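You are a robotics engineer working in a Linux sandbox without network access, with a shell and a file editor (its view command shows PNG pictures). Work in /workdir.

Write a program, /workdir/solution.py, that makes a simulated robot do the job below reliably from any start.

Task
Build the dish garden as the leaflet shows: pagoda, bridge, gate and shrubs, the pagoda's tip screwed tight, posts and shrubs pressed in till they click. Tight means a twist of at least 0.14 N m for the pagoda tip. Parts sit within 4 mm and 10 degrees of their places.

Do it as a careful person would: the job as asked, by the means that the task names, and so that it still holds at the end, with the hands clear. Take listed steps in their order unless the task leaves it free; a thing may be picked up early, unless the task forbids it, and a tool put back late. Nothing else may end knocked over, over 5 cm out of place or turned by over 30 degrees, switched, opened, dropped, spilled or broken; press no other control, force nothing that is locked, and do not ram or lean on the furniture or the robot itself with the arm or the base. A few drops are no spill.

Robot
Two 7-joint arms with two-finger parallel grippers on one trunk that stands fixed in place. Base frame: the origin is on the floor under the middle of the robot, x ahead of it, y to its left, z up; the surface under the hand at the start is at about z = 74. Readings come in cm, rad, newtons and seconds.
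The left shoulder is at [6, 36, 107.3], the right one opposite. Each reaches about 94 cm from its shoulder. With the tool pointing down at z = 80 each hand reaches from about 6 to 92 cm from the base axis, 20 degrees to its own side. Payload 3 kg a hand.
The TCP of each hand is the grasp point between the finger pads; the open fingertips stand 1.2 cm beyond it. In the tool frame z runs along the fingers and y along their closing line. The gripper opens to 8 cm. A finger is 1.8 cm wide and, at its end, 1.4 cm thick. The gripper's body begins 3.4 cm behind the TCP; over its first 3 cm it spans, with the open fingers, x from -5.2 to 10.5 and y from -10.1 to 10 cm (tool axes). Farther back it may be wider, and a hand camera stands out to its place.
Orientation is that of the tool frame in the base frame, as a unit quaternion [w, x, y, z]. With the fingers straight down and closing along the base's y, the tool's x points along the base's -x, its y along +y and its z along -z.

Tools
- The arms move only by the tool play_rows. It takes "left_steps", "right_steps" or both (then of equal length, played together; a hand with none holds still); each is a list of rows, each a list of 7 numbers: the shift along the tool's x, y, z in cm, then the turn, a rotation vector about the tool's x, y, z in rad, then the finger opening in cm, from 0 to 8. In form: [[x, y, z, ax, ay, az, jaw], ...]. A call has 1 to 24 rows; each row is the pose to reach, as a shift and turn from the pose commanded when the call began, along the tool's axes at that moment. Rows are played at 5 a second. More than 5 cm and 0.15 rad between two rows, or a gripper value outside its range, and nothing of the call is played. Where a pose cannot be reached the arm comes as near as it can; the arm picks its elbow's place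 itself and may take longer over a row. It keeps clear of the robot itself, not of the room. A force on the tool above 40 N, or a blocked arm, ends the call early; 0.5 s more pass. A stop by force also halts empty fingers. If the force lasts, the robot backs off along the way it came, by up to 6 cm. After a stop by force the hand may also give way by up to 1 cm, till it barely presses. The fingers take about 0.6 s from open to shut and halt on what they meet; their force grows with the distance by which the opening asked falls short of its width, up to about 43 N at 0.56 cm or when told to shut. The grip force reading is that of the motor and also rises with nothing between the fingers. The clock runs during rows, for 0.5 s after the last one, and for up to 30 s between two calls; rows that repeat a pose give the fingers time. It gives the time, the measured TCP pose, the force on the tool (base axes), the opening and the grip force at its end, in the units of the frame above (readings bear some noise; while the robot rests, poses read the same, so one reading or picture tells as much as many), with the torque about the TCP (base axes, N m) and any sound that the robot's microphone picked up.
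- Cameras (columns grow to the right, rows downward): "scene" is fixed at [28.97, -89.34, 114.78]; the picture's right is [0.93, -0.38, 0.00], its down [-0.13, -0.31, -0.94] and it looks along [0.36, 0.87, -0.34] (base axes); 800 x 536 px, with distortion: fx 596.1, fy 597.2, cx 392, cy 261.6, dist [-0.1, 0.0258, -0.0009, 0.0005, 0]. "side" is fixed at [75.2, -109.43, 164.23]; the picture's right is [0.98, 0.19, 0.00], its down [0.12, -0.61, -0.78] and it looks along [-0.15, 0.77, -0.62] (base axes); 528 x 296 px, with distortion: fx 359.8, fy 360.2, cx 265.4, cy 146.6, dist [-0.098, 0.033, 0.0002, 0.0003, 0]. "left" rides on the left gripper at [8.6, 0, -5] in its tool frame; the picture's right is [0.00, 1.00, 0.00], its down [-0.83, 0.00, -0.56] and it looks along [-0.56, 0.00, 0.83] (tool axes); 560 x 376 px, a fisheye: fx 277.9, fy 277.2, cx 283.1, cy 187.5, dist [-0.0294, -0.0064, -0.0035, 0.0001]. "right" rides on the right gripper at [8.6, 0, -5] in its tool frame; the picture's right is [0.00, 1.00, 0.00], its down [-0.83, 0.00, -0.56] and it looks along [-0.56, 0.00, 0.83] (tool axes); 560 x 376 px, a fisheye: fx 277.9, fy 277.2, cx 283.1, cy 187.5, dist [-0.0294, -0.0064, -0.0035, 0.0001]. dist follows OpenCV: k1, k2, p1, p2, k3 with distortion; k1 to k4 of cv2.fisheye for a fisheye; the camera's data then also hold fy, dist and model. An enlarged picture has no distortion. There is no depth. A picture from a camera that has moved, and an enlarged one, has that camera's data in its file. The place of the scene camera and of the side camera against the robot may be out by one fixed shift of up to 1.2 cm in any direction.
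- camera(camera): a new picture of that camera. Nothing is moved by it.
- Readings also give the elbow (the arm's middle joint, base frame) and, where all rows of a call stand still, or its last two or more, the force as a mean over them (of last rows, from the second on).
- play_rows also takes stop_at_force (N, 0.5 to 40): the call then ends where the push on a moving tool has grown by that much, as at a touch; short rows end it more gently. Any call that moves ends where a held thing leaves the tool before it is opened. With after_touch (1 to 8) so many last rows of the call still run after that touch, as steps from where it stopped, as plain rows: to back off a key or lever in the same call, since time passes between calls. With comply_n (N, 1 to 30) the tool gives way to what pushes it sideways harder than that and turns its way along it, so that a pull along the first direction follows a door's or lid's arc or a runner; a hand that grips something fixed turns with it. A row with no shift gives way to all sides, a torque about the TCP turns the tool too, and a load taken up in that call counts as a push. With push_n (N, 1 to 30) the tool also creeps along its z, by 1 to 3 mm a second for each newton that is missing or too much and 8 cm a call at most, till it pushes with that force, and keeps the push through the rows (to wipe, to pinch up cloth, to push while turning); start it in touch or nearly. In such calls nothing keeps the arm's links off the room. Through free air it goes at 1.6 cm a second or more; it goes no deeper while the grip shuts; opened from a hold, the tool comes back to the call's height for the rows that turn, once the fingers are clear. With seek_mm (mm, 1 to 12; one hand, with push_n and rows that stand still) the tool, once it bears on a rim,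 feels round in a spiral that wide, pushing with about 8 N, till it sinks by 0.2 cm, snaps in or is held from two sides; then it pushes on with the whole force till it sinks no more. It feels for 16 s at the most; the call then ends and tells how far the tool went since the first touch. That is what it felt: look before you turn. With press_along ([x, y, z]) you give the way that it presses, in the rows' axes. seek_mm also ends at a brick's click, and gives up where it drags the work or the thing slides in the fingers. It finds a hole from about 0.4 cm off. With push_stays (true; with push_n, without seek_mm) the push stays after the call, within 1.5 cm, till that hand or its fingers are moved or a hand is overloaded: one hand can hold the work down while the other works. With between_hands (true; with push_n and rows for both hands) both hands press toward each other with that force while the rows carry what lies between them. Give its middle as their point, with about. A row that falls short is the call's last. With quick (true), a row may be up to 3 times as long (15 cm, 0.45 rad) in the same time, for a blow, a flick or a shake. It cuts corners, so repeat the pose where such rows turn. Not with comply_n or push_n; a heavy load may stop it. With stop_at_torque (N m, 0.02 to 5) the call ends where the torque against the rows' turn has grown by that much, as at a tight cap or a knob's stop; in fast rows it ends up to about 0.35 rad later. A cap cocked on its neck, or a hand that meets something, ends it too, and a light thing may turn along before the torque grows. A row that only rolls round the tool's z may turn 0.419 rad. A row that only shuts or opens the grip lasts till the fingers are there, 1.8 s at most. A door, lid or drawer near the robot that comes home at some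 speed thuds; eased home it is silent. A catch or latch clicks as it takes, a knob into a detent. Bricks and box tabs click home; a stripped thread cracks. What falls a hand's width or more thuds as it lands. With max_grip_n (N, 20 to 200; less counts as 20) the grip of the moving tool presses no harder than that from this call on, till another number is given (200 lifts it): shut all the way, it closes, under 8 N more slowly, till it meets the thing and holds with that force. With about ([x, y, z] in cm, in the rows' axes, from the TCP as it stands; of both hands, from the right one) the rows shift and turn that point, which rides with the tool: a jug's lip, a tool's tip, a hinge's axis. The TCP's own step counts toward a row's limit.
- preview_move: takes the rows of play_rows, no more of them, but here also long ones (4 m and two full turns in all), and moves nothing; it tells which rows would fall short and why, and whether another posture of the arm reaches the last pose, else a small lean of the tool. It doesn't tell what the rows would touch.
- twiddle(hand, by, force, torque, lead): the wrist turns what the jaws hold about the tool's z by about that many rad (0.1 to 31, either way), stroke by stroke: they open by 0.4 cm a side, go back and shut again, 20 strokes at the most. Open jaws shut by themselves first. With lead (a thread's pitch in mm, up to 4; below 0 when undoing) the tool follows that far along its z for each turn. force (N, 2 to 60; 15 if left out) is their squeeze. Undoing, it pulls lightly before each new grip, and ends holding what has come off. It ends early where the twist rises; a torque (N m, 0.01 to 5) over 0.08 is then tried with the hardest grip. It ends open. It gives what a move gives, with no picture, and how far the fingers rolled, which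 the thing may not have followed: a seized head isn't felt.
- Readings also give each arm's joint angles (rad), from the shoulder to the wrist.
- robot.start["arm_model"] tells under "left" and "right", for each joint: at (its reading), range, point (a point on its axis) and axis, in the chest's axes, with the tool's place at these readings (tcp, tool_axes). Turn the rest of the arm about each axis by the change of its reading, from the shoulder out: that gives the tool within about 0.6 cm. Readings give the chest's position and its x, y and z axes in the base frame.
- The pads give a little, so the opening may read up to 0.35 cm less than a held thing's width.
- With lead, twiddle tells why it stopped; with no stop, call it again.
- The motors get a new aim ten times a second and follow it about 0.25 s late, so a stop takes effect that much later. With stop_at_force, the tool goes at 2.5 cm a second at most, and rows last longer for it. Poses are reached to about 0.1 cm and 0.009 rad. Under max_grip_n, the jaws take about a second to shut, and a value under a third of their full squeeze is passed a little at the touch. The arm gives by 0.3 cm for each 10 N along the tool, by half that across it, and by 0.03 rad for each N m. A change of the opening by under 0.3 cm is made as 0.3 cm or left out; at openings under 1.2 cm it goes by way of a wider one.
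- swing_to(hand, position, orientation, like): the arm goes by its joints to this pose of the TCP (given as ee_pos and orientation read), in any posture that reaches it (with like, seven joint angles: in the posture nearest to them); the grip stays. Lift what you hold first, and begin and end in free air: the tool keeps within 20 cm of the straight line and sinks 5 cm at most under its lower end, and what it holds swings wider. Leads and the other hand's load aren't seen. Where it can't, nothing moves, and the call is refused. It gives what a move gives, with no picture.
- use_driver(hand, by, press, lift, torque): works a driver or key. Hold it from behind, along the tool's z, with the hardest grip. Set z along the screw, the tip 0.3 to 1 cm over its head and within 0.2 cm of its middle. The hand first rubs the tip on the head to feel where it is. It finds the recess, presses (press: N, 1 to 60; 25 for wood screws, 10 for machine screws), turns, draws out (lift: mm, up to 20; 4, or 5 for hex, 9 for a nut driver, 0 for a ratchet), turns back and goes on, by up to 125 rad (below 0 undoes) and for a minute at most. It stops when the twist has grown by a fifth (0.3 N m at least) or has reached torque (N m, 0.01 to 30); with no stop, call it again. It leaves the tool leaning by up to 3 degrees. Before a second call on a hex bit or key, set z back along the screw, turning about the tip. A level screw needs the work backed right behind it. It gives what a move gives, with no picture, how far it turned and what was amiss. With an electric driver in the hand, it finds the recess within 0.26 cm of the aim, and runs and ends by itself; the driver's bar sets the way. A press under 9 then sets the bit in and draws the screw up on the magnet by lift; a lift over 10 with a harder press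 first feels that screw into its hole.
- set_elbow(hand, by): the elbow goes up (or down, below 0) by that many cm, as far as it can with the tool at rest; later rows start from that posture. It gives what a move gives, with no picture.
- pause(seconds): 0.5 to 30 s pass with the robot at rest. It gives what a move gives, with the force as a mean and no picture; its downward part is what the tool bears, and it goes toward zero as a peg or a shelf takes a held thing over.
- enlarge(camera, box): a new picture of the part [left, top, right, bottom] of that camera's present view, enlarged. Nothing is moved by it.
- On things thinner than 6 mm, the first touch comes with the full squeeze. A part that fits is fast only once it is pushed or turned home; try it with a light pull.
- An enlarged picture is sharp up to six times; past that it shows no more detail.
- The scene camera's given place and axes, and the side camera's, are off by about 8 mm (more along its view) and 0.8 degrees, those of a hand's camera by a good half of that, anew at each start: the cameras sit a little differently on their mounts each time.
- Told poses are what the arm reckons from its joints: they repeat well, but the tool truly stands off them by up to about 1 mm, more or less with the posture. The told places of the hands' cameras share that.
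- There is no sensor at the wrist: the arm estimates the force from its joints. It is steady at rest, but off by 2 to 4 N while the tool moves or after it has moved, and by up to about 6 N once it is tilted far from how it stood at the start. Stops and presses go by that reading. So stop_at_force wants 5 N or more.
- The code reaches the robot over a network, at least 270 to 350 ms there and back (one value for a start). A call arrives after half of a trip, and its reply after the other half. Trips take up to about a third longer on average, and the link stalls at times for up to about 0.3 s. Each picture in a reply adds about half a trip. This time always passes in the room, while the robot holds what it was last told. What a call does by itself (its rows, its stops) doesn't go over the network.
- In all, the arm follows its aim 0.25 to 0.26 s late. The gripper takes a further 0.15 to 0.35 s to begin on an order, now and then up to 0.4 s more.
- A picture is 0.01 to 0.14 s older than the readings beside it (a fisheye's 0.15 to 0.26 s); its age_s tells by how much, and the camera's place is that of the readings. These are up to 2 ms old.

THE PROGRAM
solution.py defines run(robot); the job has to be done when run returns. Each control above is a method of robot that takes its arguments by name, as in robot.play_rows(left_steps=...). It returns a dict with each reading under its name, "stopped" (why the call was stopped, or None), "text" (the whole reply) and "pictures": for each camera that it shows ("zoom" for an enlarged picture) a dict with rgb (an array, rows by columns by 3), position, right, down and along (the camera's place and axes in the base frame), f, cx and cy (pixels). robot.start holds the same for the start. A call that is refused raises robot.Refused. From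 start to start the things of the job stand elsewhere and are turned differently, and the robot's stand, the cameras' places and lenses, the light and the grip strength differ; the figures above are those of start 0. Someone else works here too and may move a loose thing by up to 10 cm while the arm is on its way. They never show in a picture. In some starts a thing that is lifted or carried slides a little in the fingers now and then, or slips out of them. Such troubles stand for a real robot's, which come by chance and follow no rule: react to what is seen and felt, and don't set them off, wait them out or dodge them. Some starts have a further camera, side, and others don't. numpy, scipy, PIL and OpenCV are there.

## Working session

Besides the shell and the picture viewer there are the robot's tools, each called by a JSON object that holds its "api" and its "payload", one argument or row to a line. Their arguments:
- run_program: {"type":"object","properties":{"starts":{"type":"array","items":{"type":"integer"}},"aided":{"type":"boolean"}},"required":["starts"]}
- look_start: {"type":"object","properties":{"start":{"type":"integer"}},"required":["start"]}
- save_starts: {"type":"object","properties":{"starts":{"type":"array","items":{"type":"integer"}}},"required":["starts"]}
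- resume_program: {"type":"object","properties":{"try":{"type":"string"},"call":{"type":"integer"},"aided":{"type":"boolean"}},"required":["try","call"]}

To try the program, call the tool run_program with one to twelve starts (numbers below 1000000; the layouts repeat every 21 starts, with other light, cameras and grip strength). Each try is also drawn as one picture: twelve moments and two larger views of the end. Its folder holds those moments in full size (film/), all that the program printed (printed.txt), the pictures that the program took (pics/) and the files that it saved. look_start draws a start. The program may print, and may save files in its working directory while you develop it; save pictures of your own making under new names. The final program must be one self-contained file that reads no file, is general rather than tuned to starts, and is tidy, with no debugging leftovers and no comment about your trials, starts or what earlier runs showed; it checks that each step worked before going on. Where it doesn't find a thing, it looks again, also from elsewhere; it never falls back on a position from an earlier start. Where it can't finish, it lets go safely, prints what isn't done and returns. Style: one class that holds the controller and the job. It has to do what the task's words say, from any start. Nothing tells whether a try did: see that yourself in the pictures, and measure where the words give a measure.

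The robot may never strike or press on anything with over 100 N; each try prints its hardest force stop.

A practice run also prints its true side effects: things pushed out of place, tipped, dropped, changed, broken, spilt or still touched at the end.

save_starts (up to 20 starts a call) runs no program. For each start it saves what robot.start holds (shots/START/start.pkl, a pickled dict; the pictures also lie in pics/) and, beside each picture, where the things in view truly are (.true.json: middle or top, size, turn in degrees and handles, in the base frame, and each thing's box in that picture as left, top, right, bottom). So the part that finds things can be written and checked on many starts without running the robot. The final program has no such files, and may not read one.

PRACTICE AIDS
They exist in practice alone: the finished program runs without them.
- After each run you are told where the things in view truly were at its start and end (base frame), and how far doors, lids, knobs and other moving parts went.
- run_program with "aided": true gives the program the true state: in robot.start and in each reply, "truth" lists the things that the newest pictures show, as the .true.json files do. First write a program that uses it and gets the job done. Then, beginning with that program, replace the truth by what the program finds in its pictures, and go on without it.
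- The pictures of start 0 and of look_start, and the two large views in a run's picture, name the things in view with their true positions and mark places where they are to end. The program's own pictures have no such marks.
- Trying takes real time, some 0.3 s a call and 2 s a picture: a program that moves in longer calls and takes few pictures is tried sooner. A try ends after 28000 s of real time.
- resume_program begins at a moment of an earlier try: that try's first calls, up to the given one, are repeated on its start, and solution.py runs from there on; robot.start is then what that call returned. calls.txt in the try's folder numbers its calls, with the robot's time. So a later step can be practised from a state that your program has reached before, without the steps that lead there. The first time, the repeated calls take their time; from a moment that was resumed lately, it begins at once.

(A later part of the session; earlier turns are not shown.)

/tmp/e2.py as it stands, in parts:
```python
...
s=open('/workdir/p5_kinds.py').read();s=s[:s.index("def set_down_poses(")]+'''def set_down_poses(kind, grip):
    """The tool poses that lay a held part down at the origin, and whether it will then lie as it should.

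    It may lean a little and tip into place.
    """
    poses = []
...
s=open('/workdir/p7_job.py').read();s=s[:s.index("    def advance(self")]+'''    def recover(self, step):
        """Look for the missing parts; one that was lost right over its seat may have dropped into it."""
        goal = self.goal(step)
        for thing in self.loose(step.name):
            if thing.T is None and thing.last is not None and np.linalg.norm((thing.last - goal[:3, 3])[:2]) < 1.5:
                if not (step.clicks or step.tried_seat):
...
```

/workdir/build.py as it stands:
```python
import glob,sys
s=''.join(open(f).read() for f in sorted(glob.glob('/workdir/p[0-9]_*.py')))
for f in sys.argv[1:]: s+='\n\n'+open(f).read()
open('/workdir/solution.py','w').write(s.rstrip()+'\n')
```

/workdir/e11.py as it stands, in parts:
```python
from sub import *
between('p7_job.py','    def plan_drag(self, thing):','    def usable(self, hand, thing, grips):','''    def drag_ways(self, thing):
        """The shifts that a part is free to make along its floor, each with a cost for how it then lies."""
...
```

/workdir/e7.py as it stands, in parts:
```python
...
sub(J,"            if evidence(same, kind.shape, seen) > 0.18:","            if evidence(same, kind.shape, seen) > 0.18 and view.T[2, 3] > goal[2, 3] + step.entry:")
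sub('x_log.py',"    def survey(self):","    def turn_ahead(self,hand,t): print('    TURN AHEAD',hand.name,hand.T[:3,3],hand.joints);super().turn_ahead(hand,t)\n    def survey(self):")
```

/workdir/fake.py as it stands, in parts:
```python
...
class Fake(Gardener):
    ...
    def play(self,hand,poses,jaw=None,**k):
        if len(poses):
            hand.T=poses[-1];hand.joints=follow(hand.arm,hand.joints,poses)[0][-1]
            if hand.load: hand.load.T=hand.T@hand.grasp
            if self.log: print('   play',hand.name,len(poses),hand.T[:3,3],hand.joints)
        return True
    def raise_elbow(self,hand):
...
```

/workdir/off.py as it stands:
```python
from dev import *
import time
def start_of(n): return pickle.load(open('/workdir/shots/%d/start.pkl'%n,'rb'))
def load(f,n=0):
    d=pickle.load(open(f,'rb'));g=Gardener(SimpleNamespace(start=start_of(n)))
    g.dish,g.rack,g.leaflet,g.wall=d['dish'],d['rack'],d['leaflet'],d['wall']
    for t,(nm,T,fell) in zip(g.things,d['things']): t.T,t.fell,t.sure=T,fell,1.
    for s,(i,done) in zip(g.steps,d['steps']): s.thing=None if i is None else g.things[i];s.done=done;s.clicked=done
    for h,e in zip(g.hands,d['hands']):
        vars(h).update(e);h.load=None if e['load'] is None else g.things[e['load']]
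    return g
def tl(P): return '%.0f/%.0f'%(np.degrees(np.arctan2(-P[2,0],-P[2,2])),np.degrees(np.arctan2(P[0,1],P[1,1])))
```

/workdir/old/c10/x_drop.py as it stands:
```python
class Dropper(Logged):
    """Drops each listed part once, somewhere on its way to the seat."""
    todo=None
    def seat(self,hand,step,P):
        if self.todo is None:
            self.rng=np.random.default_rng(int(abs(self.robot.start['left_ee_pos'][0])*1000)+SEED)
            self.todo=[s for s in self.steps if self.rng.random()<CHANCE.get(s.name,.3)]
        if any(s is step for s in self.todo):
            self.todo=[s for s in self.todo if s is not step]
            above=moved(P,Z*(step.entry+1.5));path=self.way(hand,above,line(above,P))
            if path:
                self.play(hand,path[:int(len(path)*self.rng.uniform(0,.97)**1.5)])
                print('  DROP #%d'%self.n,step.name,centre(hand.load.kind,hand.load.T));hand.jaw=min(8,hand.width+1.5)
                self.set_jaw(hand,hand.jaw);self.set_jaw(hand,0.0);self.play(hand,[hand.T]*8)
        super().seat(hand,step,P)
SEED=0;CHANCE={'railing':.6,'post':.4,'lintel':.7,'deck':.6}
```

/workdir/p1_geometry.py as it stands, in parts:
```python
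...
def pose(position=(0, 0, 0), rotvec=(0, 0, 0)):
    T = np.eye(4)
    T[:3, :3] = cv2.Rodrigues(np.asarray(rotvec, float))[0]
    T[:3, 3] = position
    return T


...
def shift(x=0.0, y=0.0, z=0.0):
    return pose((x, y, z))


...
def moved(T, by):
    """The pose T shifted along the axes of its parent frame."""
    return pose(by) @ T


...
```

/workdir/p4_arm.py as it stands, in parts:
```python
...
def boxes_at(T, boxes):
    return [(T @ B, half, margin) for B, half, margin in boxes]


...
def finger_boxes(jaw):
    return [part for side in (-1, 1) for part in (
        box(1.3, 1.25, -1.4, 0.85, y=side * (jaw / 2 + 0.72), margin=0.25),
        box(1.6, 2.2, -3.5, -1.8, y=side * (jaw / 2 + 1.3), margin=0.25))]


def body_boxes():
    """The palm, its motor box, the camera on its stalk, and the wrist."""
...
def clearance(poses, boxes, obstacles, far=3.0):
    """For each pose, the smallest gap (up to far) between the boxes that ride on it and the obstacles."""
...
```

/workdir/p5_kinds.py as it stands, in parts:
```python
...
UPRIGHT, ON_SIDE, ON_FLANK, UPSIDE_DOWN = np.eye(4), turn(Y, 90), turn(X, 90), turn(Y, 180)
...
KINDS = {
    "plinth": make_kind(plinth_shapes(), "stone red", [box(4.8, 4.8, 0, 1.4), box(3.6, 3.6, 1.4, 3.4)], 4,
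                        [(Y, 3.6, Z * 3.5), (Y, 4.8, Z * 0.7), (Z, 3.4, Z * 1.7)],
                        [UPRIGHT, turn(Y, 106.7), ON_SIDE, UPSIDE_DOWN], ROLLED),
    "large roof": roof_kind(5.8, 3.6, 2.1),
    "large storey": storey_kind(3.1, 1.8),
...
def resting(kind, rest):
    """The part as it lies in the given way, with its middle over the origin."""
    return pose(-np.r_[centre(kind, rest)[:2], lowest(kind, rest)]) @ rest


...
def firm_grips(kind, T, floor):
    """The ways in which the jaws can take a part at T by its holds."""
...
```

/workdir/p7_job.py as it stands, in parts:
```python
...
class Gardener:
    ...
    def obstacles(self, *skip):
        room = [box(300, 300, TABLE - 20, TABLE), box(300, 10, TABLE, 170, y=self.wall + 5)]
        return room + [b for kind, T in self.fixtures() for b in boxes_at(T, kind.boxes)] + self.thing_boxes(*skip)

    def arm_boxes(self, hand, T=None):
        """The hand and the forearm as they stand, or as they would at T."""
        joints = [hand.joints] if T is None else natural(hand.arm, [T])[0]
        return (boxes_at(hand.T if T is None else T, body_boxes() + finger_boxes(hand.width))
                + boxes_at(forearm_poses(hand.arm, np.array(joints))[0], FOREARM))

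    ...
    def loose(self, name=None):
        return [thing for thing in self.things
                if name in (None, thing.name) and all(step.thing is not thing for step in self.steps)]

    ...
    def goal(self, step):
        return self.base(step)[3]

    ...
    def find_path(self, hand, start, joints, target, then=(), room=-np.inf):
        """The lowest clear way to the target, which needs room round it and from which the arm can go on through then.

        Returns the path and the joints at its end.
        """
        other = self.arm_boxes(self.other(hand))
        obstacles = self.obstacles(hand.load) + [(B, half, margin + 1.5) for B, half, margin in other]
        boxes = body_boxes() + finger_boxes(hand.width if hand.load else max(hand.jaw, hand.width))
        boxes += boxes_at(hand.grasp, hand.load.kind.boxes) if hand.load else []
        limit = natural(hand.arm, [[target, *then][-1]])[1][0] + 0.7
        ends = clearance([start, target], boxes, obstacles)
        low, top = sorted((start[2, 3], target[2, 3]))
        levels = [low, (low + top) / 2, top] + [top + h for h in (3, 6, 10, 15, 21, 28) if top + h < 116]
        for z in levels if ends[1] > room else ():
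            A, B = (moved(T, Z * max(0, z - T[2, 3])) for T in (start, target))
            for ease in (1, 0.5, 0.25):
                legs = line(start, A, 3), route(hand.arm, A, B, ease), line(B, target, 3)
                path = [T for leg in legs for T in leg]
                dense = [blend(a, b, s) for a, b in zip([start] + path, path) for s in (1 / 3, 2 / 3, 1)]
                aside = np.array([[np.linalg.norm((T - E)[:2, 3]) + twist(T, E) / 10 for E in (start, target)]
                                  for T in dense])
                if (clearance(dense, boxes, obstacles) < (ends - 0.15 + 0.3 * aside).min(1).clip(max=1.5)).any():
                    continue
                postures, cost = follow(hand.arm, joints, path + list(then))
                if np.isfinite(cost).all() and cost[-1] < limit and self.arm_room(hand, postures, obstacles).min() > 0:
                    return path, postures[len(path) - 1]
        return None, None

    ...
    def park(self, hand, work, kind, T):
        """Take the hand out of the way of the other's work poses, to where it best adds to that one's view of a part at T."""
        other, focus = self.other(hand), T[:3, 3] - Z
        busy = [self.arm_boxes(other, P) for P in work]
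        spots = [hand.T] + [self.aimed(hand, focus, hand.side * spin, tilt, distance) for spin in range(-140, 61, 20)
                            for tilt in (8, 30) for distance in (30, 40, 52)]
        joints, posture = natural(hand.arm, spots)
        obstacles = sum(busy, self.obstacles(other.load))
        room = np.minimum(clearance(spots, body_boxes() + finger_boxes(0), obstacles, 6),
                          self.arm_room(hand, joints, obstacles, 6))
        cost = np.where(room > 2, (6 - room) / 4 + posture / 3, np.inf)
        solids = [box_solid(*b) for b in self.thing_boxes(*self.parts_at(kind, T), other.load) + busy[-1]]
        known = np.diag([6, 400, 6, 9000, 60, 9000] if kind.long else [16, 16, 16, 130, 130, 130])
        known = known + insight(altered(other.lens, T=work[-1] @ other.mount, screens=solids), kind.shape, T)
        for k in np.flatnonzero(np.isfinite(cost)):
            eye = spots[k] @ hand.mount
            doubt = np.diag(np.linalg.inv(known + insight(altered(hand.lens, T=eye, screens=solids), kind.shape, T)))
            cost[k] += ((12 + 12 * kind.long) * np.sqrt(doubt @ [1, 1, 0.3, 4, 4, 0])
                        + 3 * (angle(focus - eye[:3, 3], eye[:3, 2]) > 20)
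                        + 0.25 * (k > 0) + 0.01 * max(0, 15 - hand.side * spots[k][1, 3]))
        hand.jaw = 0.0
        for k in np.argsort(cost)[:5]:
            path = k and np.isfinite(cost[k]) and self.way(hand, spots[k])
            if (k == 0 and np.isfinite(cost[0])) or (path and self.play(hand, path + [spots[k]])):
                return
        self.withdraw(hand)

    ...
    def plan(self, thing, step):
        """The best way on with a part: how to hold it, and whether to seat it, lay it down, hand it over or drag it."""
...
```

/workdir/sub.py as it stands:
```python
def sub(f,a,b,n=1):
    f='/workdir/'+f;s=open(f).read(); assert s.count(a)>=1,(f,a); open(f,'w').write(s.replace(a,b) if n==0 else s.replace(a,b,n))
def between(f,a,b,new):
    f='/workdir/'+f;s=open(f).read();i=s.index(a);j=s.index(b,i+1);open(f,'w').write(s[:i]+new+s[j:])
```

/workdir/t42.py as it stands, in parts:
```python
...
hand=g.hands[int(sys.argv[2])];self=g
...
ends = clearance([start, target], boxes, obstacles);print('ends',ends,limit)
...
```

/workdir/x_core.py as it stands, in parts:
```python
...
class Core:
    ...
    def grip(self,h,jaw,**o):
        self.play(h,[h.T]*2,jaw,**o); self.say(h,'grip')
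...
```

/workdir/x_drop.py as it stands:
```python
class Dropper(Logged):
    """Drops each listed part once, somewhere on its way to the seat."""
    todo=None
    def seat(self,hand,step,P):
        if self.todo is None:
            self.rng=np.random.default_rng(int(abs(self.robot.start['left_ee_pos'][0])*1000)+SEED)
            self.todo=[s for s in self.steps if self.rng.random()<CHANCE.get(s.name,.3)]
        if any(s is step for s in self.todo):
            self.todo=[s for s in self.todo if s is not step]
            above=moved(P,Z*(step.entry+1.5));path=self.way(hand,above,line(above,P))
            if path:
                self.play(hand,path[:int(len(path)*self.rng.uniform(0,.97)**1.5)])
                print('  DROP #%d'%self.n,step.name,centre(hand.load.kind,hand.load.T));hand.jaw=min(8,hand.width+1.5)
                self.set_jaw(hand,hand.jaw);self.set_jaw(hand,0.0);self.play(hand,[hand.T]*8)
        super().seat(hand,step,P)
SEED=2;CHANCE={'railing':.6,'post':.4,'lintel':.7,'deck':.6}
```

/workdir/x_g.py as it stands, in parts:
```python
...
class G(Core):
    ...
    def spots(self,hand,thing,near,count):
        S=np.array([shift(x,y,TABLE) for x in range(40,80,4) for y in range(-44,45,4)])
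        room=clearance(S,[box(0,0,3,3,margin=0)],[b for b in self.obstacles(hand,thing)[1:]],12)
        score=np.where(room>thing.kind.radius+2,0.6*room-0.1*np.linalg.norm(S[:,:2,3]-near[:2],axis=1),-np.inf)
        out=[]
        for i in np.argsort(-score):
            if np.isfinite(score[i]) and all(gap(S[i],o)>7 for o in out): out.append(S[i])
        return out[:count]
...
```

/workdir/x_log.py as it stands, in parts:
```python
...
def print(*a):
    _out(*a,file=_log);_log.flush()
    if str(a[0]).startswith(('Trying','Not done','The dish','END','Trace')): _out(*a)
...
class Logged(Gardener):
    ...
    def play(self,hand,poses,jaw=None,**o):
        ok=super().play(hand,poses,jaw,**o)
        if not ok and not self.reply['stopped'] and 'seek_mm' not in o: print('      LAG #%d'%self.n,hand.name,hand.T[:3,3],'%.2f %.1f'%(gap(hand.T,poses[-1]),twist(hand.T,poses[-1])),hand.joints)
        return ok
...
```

```bash
cd /workdir && cat > t64.py <<'E'
from off import *
g=load('runs/055_start185/s0341_adv.pk',17);L,R=g.hands
step=next(s for s in g.steps if not s.done);th=g.loose('railing')[0];p=g.plan(th,step);lift=Z*(step.entry+1.5)
def play(hand,path,*a,**k):
    other=g.arm_boxes(g.other(hand));print(hand.name,len(path),path[-1][:3,3],tl(path[-1]),'min room',clearance(path,body_boxes()+finger_boxes(0),other,9).min());return True
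g.play=play
work=[moved(th.T@p.grip.approach,Z*z) for z in (0,6)]+[p.T]
g.park(R,work+[moved(p.T,lift)],th.kind,moved(g.goal(step),lift))
E
python3 t64.py; cat > e12.py <<'E'
from sub import *
f='p7_job.py'
sub(f,'''        for z in levels if ends[1] > room else ():
''','''        for z in levels if ends[1] > room and clearance([target], boxes, other)[0] > 0.8 else ():
''')
sub(f,'''        cost = np.where(room > 2, (6 - room) / 4 + posture / 3, np.inf)
''','''        vacant = np.r_[True, clearance(spots[1:], body_boxes() + finger_boxes(0), self.arm_boxes(other), 3) > 2]
        cost = np.where(vacant & (room > 2), (6 - room) / 4 + posture / 3, np.inf)
''')
E
python3 e12.py; python3 t64.py; sed -n 156,181p p4_arm.py
```

```text
right 32 [ 28.632 -11.022 102.711] 30/0 min room -4.548756638909963
right 17 [ 41.309 -19.809 114.862] 8/-20 min room 8.833560118514793
    _, axes, points = forward(arm, joints)
    along, across = arm.sign * axes[:, 4], arm.sign * axes[:, 5]
    T = np.tile(np.eye(4), (len(joints), 1, 1))
    T[:, :3] = np.stack([np.cross(across, along), across, along, points[:, 4]], 2)
    return T


def clearance(poses, boxes, obstacles, far=3.0):
    """For each pose, the smallest gap (up to far) between the boxes that ride on it and the obstacles."""
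    own, half, margin = (np.array(v) for v in zip(*boxes))
    other, other_half, other_margin = (np.array(v) for v in zip(*obstacles))
    own = np.asarray(poses)[:, None] @ own
    centres = np.einsum("mij,nkmi->nkmj", other[:, :3, :3], own[:, :, None, :3, 3] - other[:, :3, 3])
    distance = np.linalg.norm(np.maximum(np.abs(centres) - other_half, 0), axis=3)
    n, k, m = np.nonzero(distance < (np.linalg.norm(half, axis=1) + margin + far)[:, None] + other_margin)
    turned = own[n, k, :3, :3].transpose(0, 2, 1) @ other[m, :3, :3]
    crossed = np.cross(turned[:, :, None], np.eye(3)).reshape(-1, 9, 3)
    nearest = centres[n, k, m] - np.clip(centres[n, k, m], -other_half[m], other_half[m])
    axes = unit(np.concatenate([np.tile(np.eye(3), (len(n), 1, 1)), turned, crossed, nearest[:, None]], 1))
    gaps = (np.abs(axes @ centres[n, k, m, :, None]) - np.abs(axes) @ other_half[m, :, None]
            - np.abs(axes @ turned.transpose(0, 2, 1)) @ half[k, :, None]).max((1, 2), initial=-far)
    out = np.full(len(own), float(far))
    np.minimum.at(out, n, gaps - margin[k] - other_margin[m])
    return out
```

```bash
cd /workdir && cat > t65.py <<'E'
from off import *
for name in ('railing','deck','plinth','post','lintel','tip','small storey','green shrub'):
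    k=KINDS[name];takes=firm_grips(k,UPRIGHT,-9.);out=[]
    for rest in k.rests:
      for grip in firm_grips(k,resting(k,rest),0.)[::3]:
        own=boxes_at(grip.pose,body_boxes()+finger_boxes(grip.width)+finger_boxes(grip.width+1))
        for t in takes[::2]:
            r=min(clearance([t.pose],body_boxes(),own,3)[0]/3,2*clearance([t.pose],finger_boxes(t.width)+finger_boxes(t.width+1.2),own,.5)[0])
            if r>.2: out.append((r,clearance([t.pose@shift(z=-7)],body_boxes()+finger_boxes(t.width+1.2),own,3)[0]))
    out=np.array(out).reshape(-1,2);print(name,len(out),(out[:,1]<.8).mean() if len(out) else '',out[:,1].min(initial=9))
E
python3 t65.py
```

```text
railing 79 0.0 3.0
deck 99 0.0 3.0
plinth 361 0.0 3.0
post 107 0.0 3.0
lintel 31 0.0 2.1393214638707607
tip 0  9.0
small storey 136 0.0 3.0
green shrub 1228 0.0 3.0
```

```bash
cd /workdir && python3 - <<'E'
from sub import *
sub('x_log.py','''        ok=super().play(hand,poses,jaw,**o)
''','''        if len(poses):
            a=clearance(poses,body_boxes()+finger_boxes(hand.width),self.arm_boxes(self.other(hand)));b=clearance(poses,body_boxes(),self.obstacles(hand.load))
            if a.min()<.3 or b.min()<-.1: print('    NEAR #%d'%self.n,hand.name,'arm %.1f body %.1f'%(a.min(),b.min()),poses[np.minimum(a,b).argmin()][:3,3],*[sys._getframe(k).f_code.co_name for k in (1,2,3)])
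        ok=super().play(hand,poses,jaw,**o)
''')
sub('x_drop.py',"SEED=2;CHANCE={'railing':.6,'post':.4,'lintel':.7,'deck':.6}","SEED=3;CHANCE={'railing':.7,'post':.4,'lintel':.6,'deck':.5,'plinth':.5,'tip':.4}")
E
python3 build.py x_log.py x_drop.py; cp p?_*.py old/c12/
```

```text
(no output)
```

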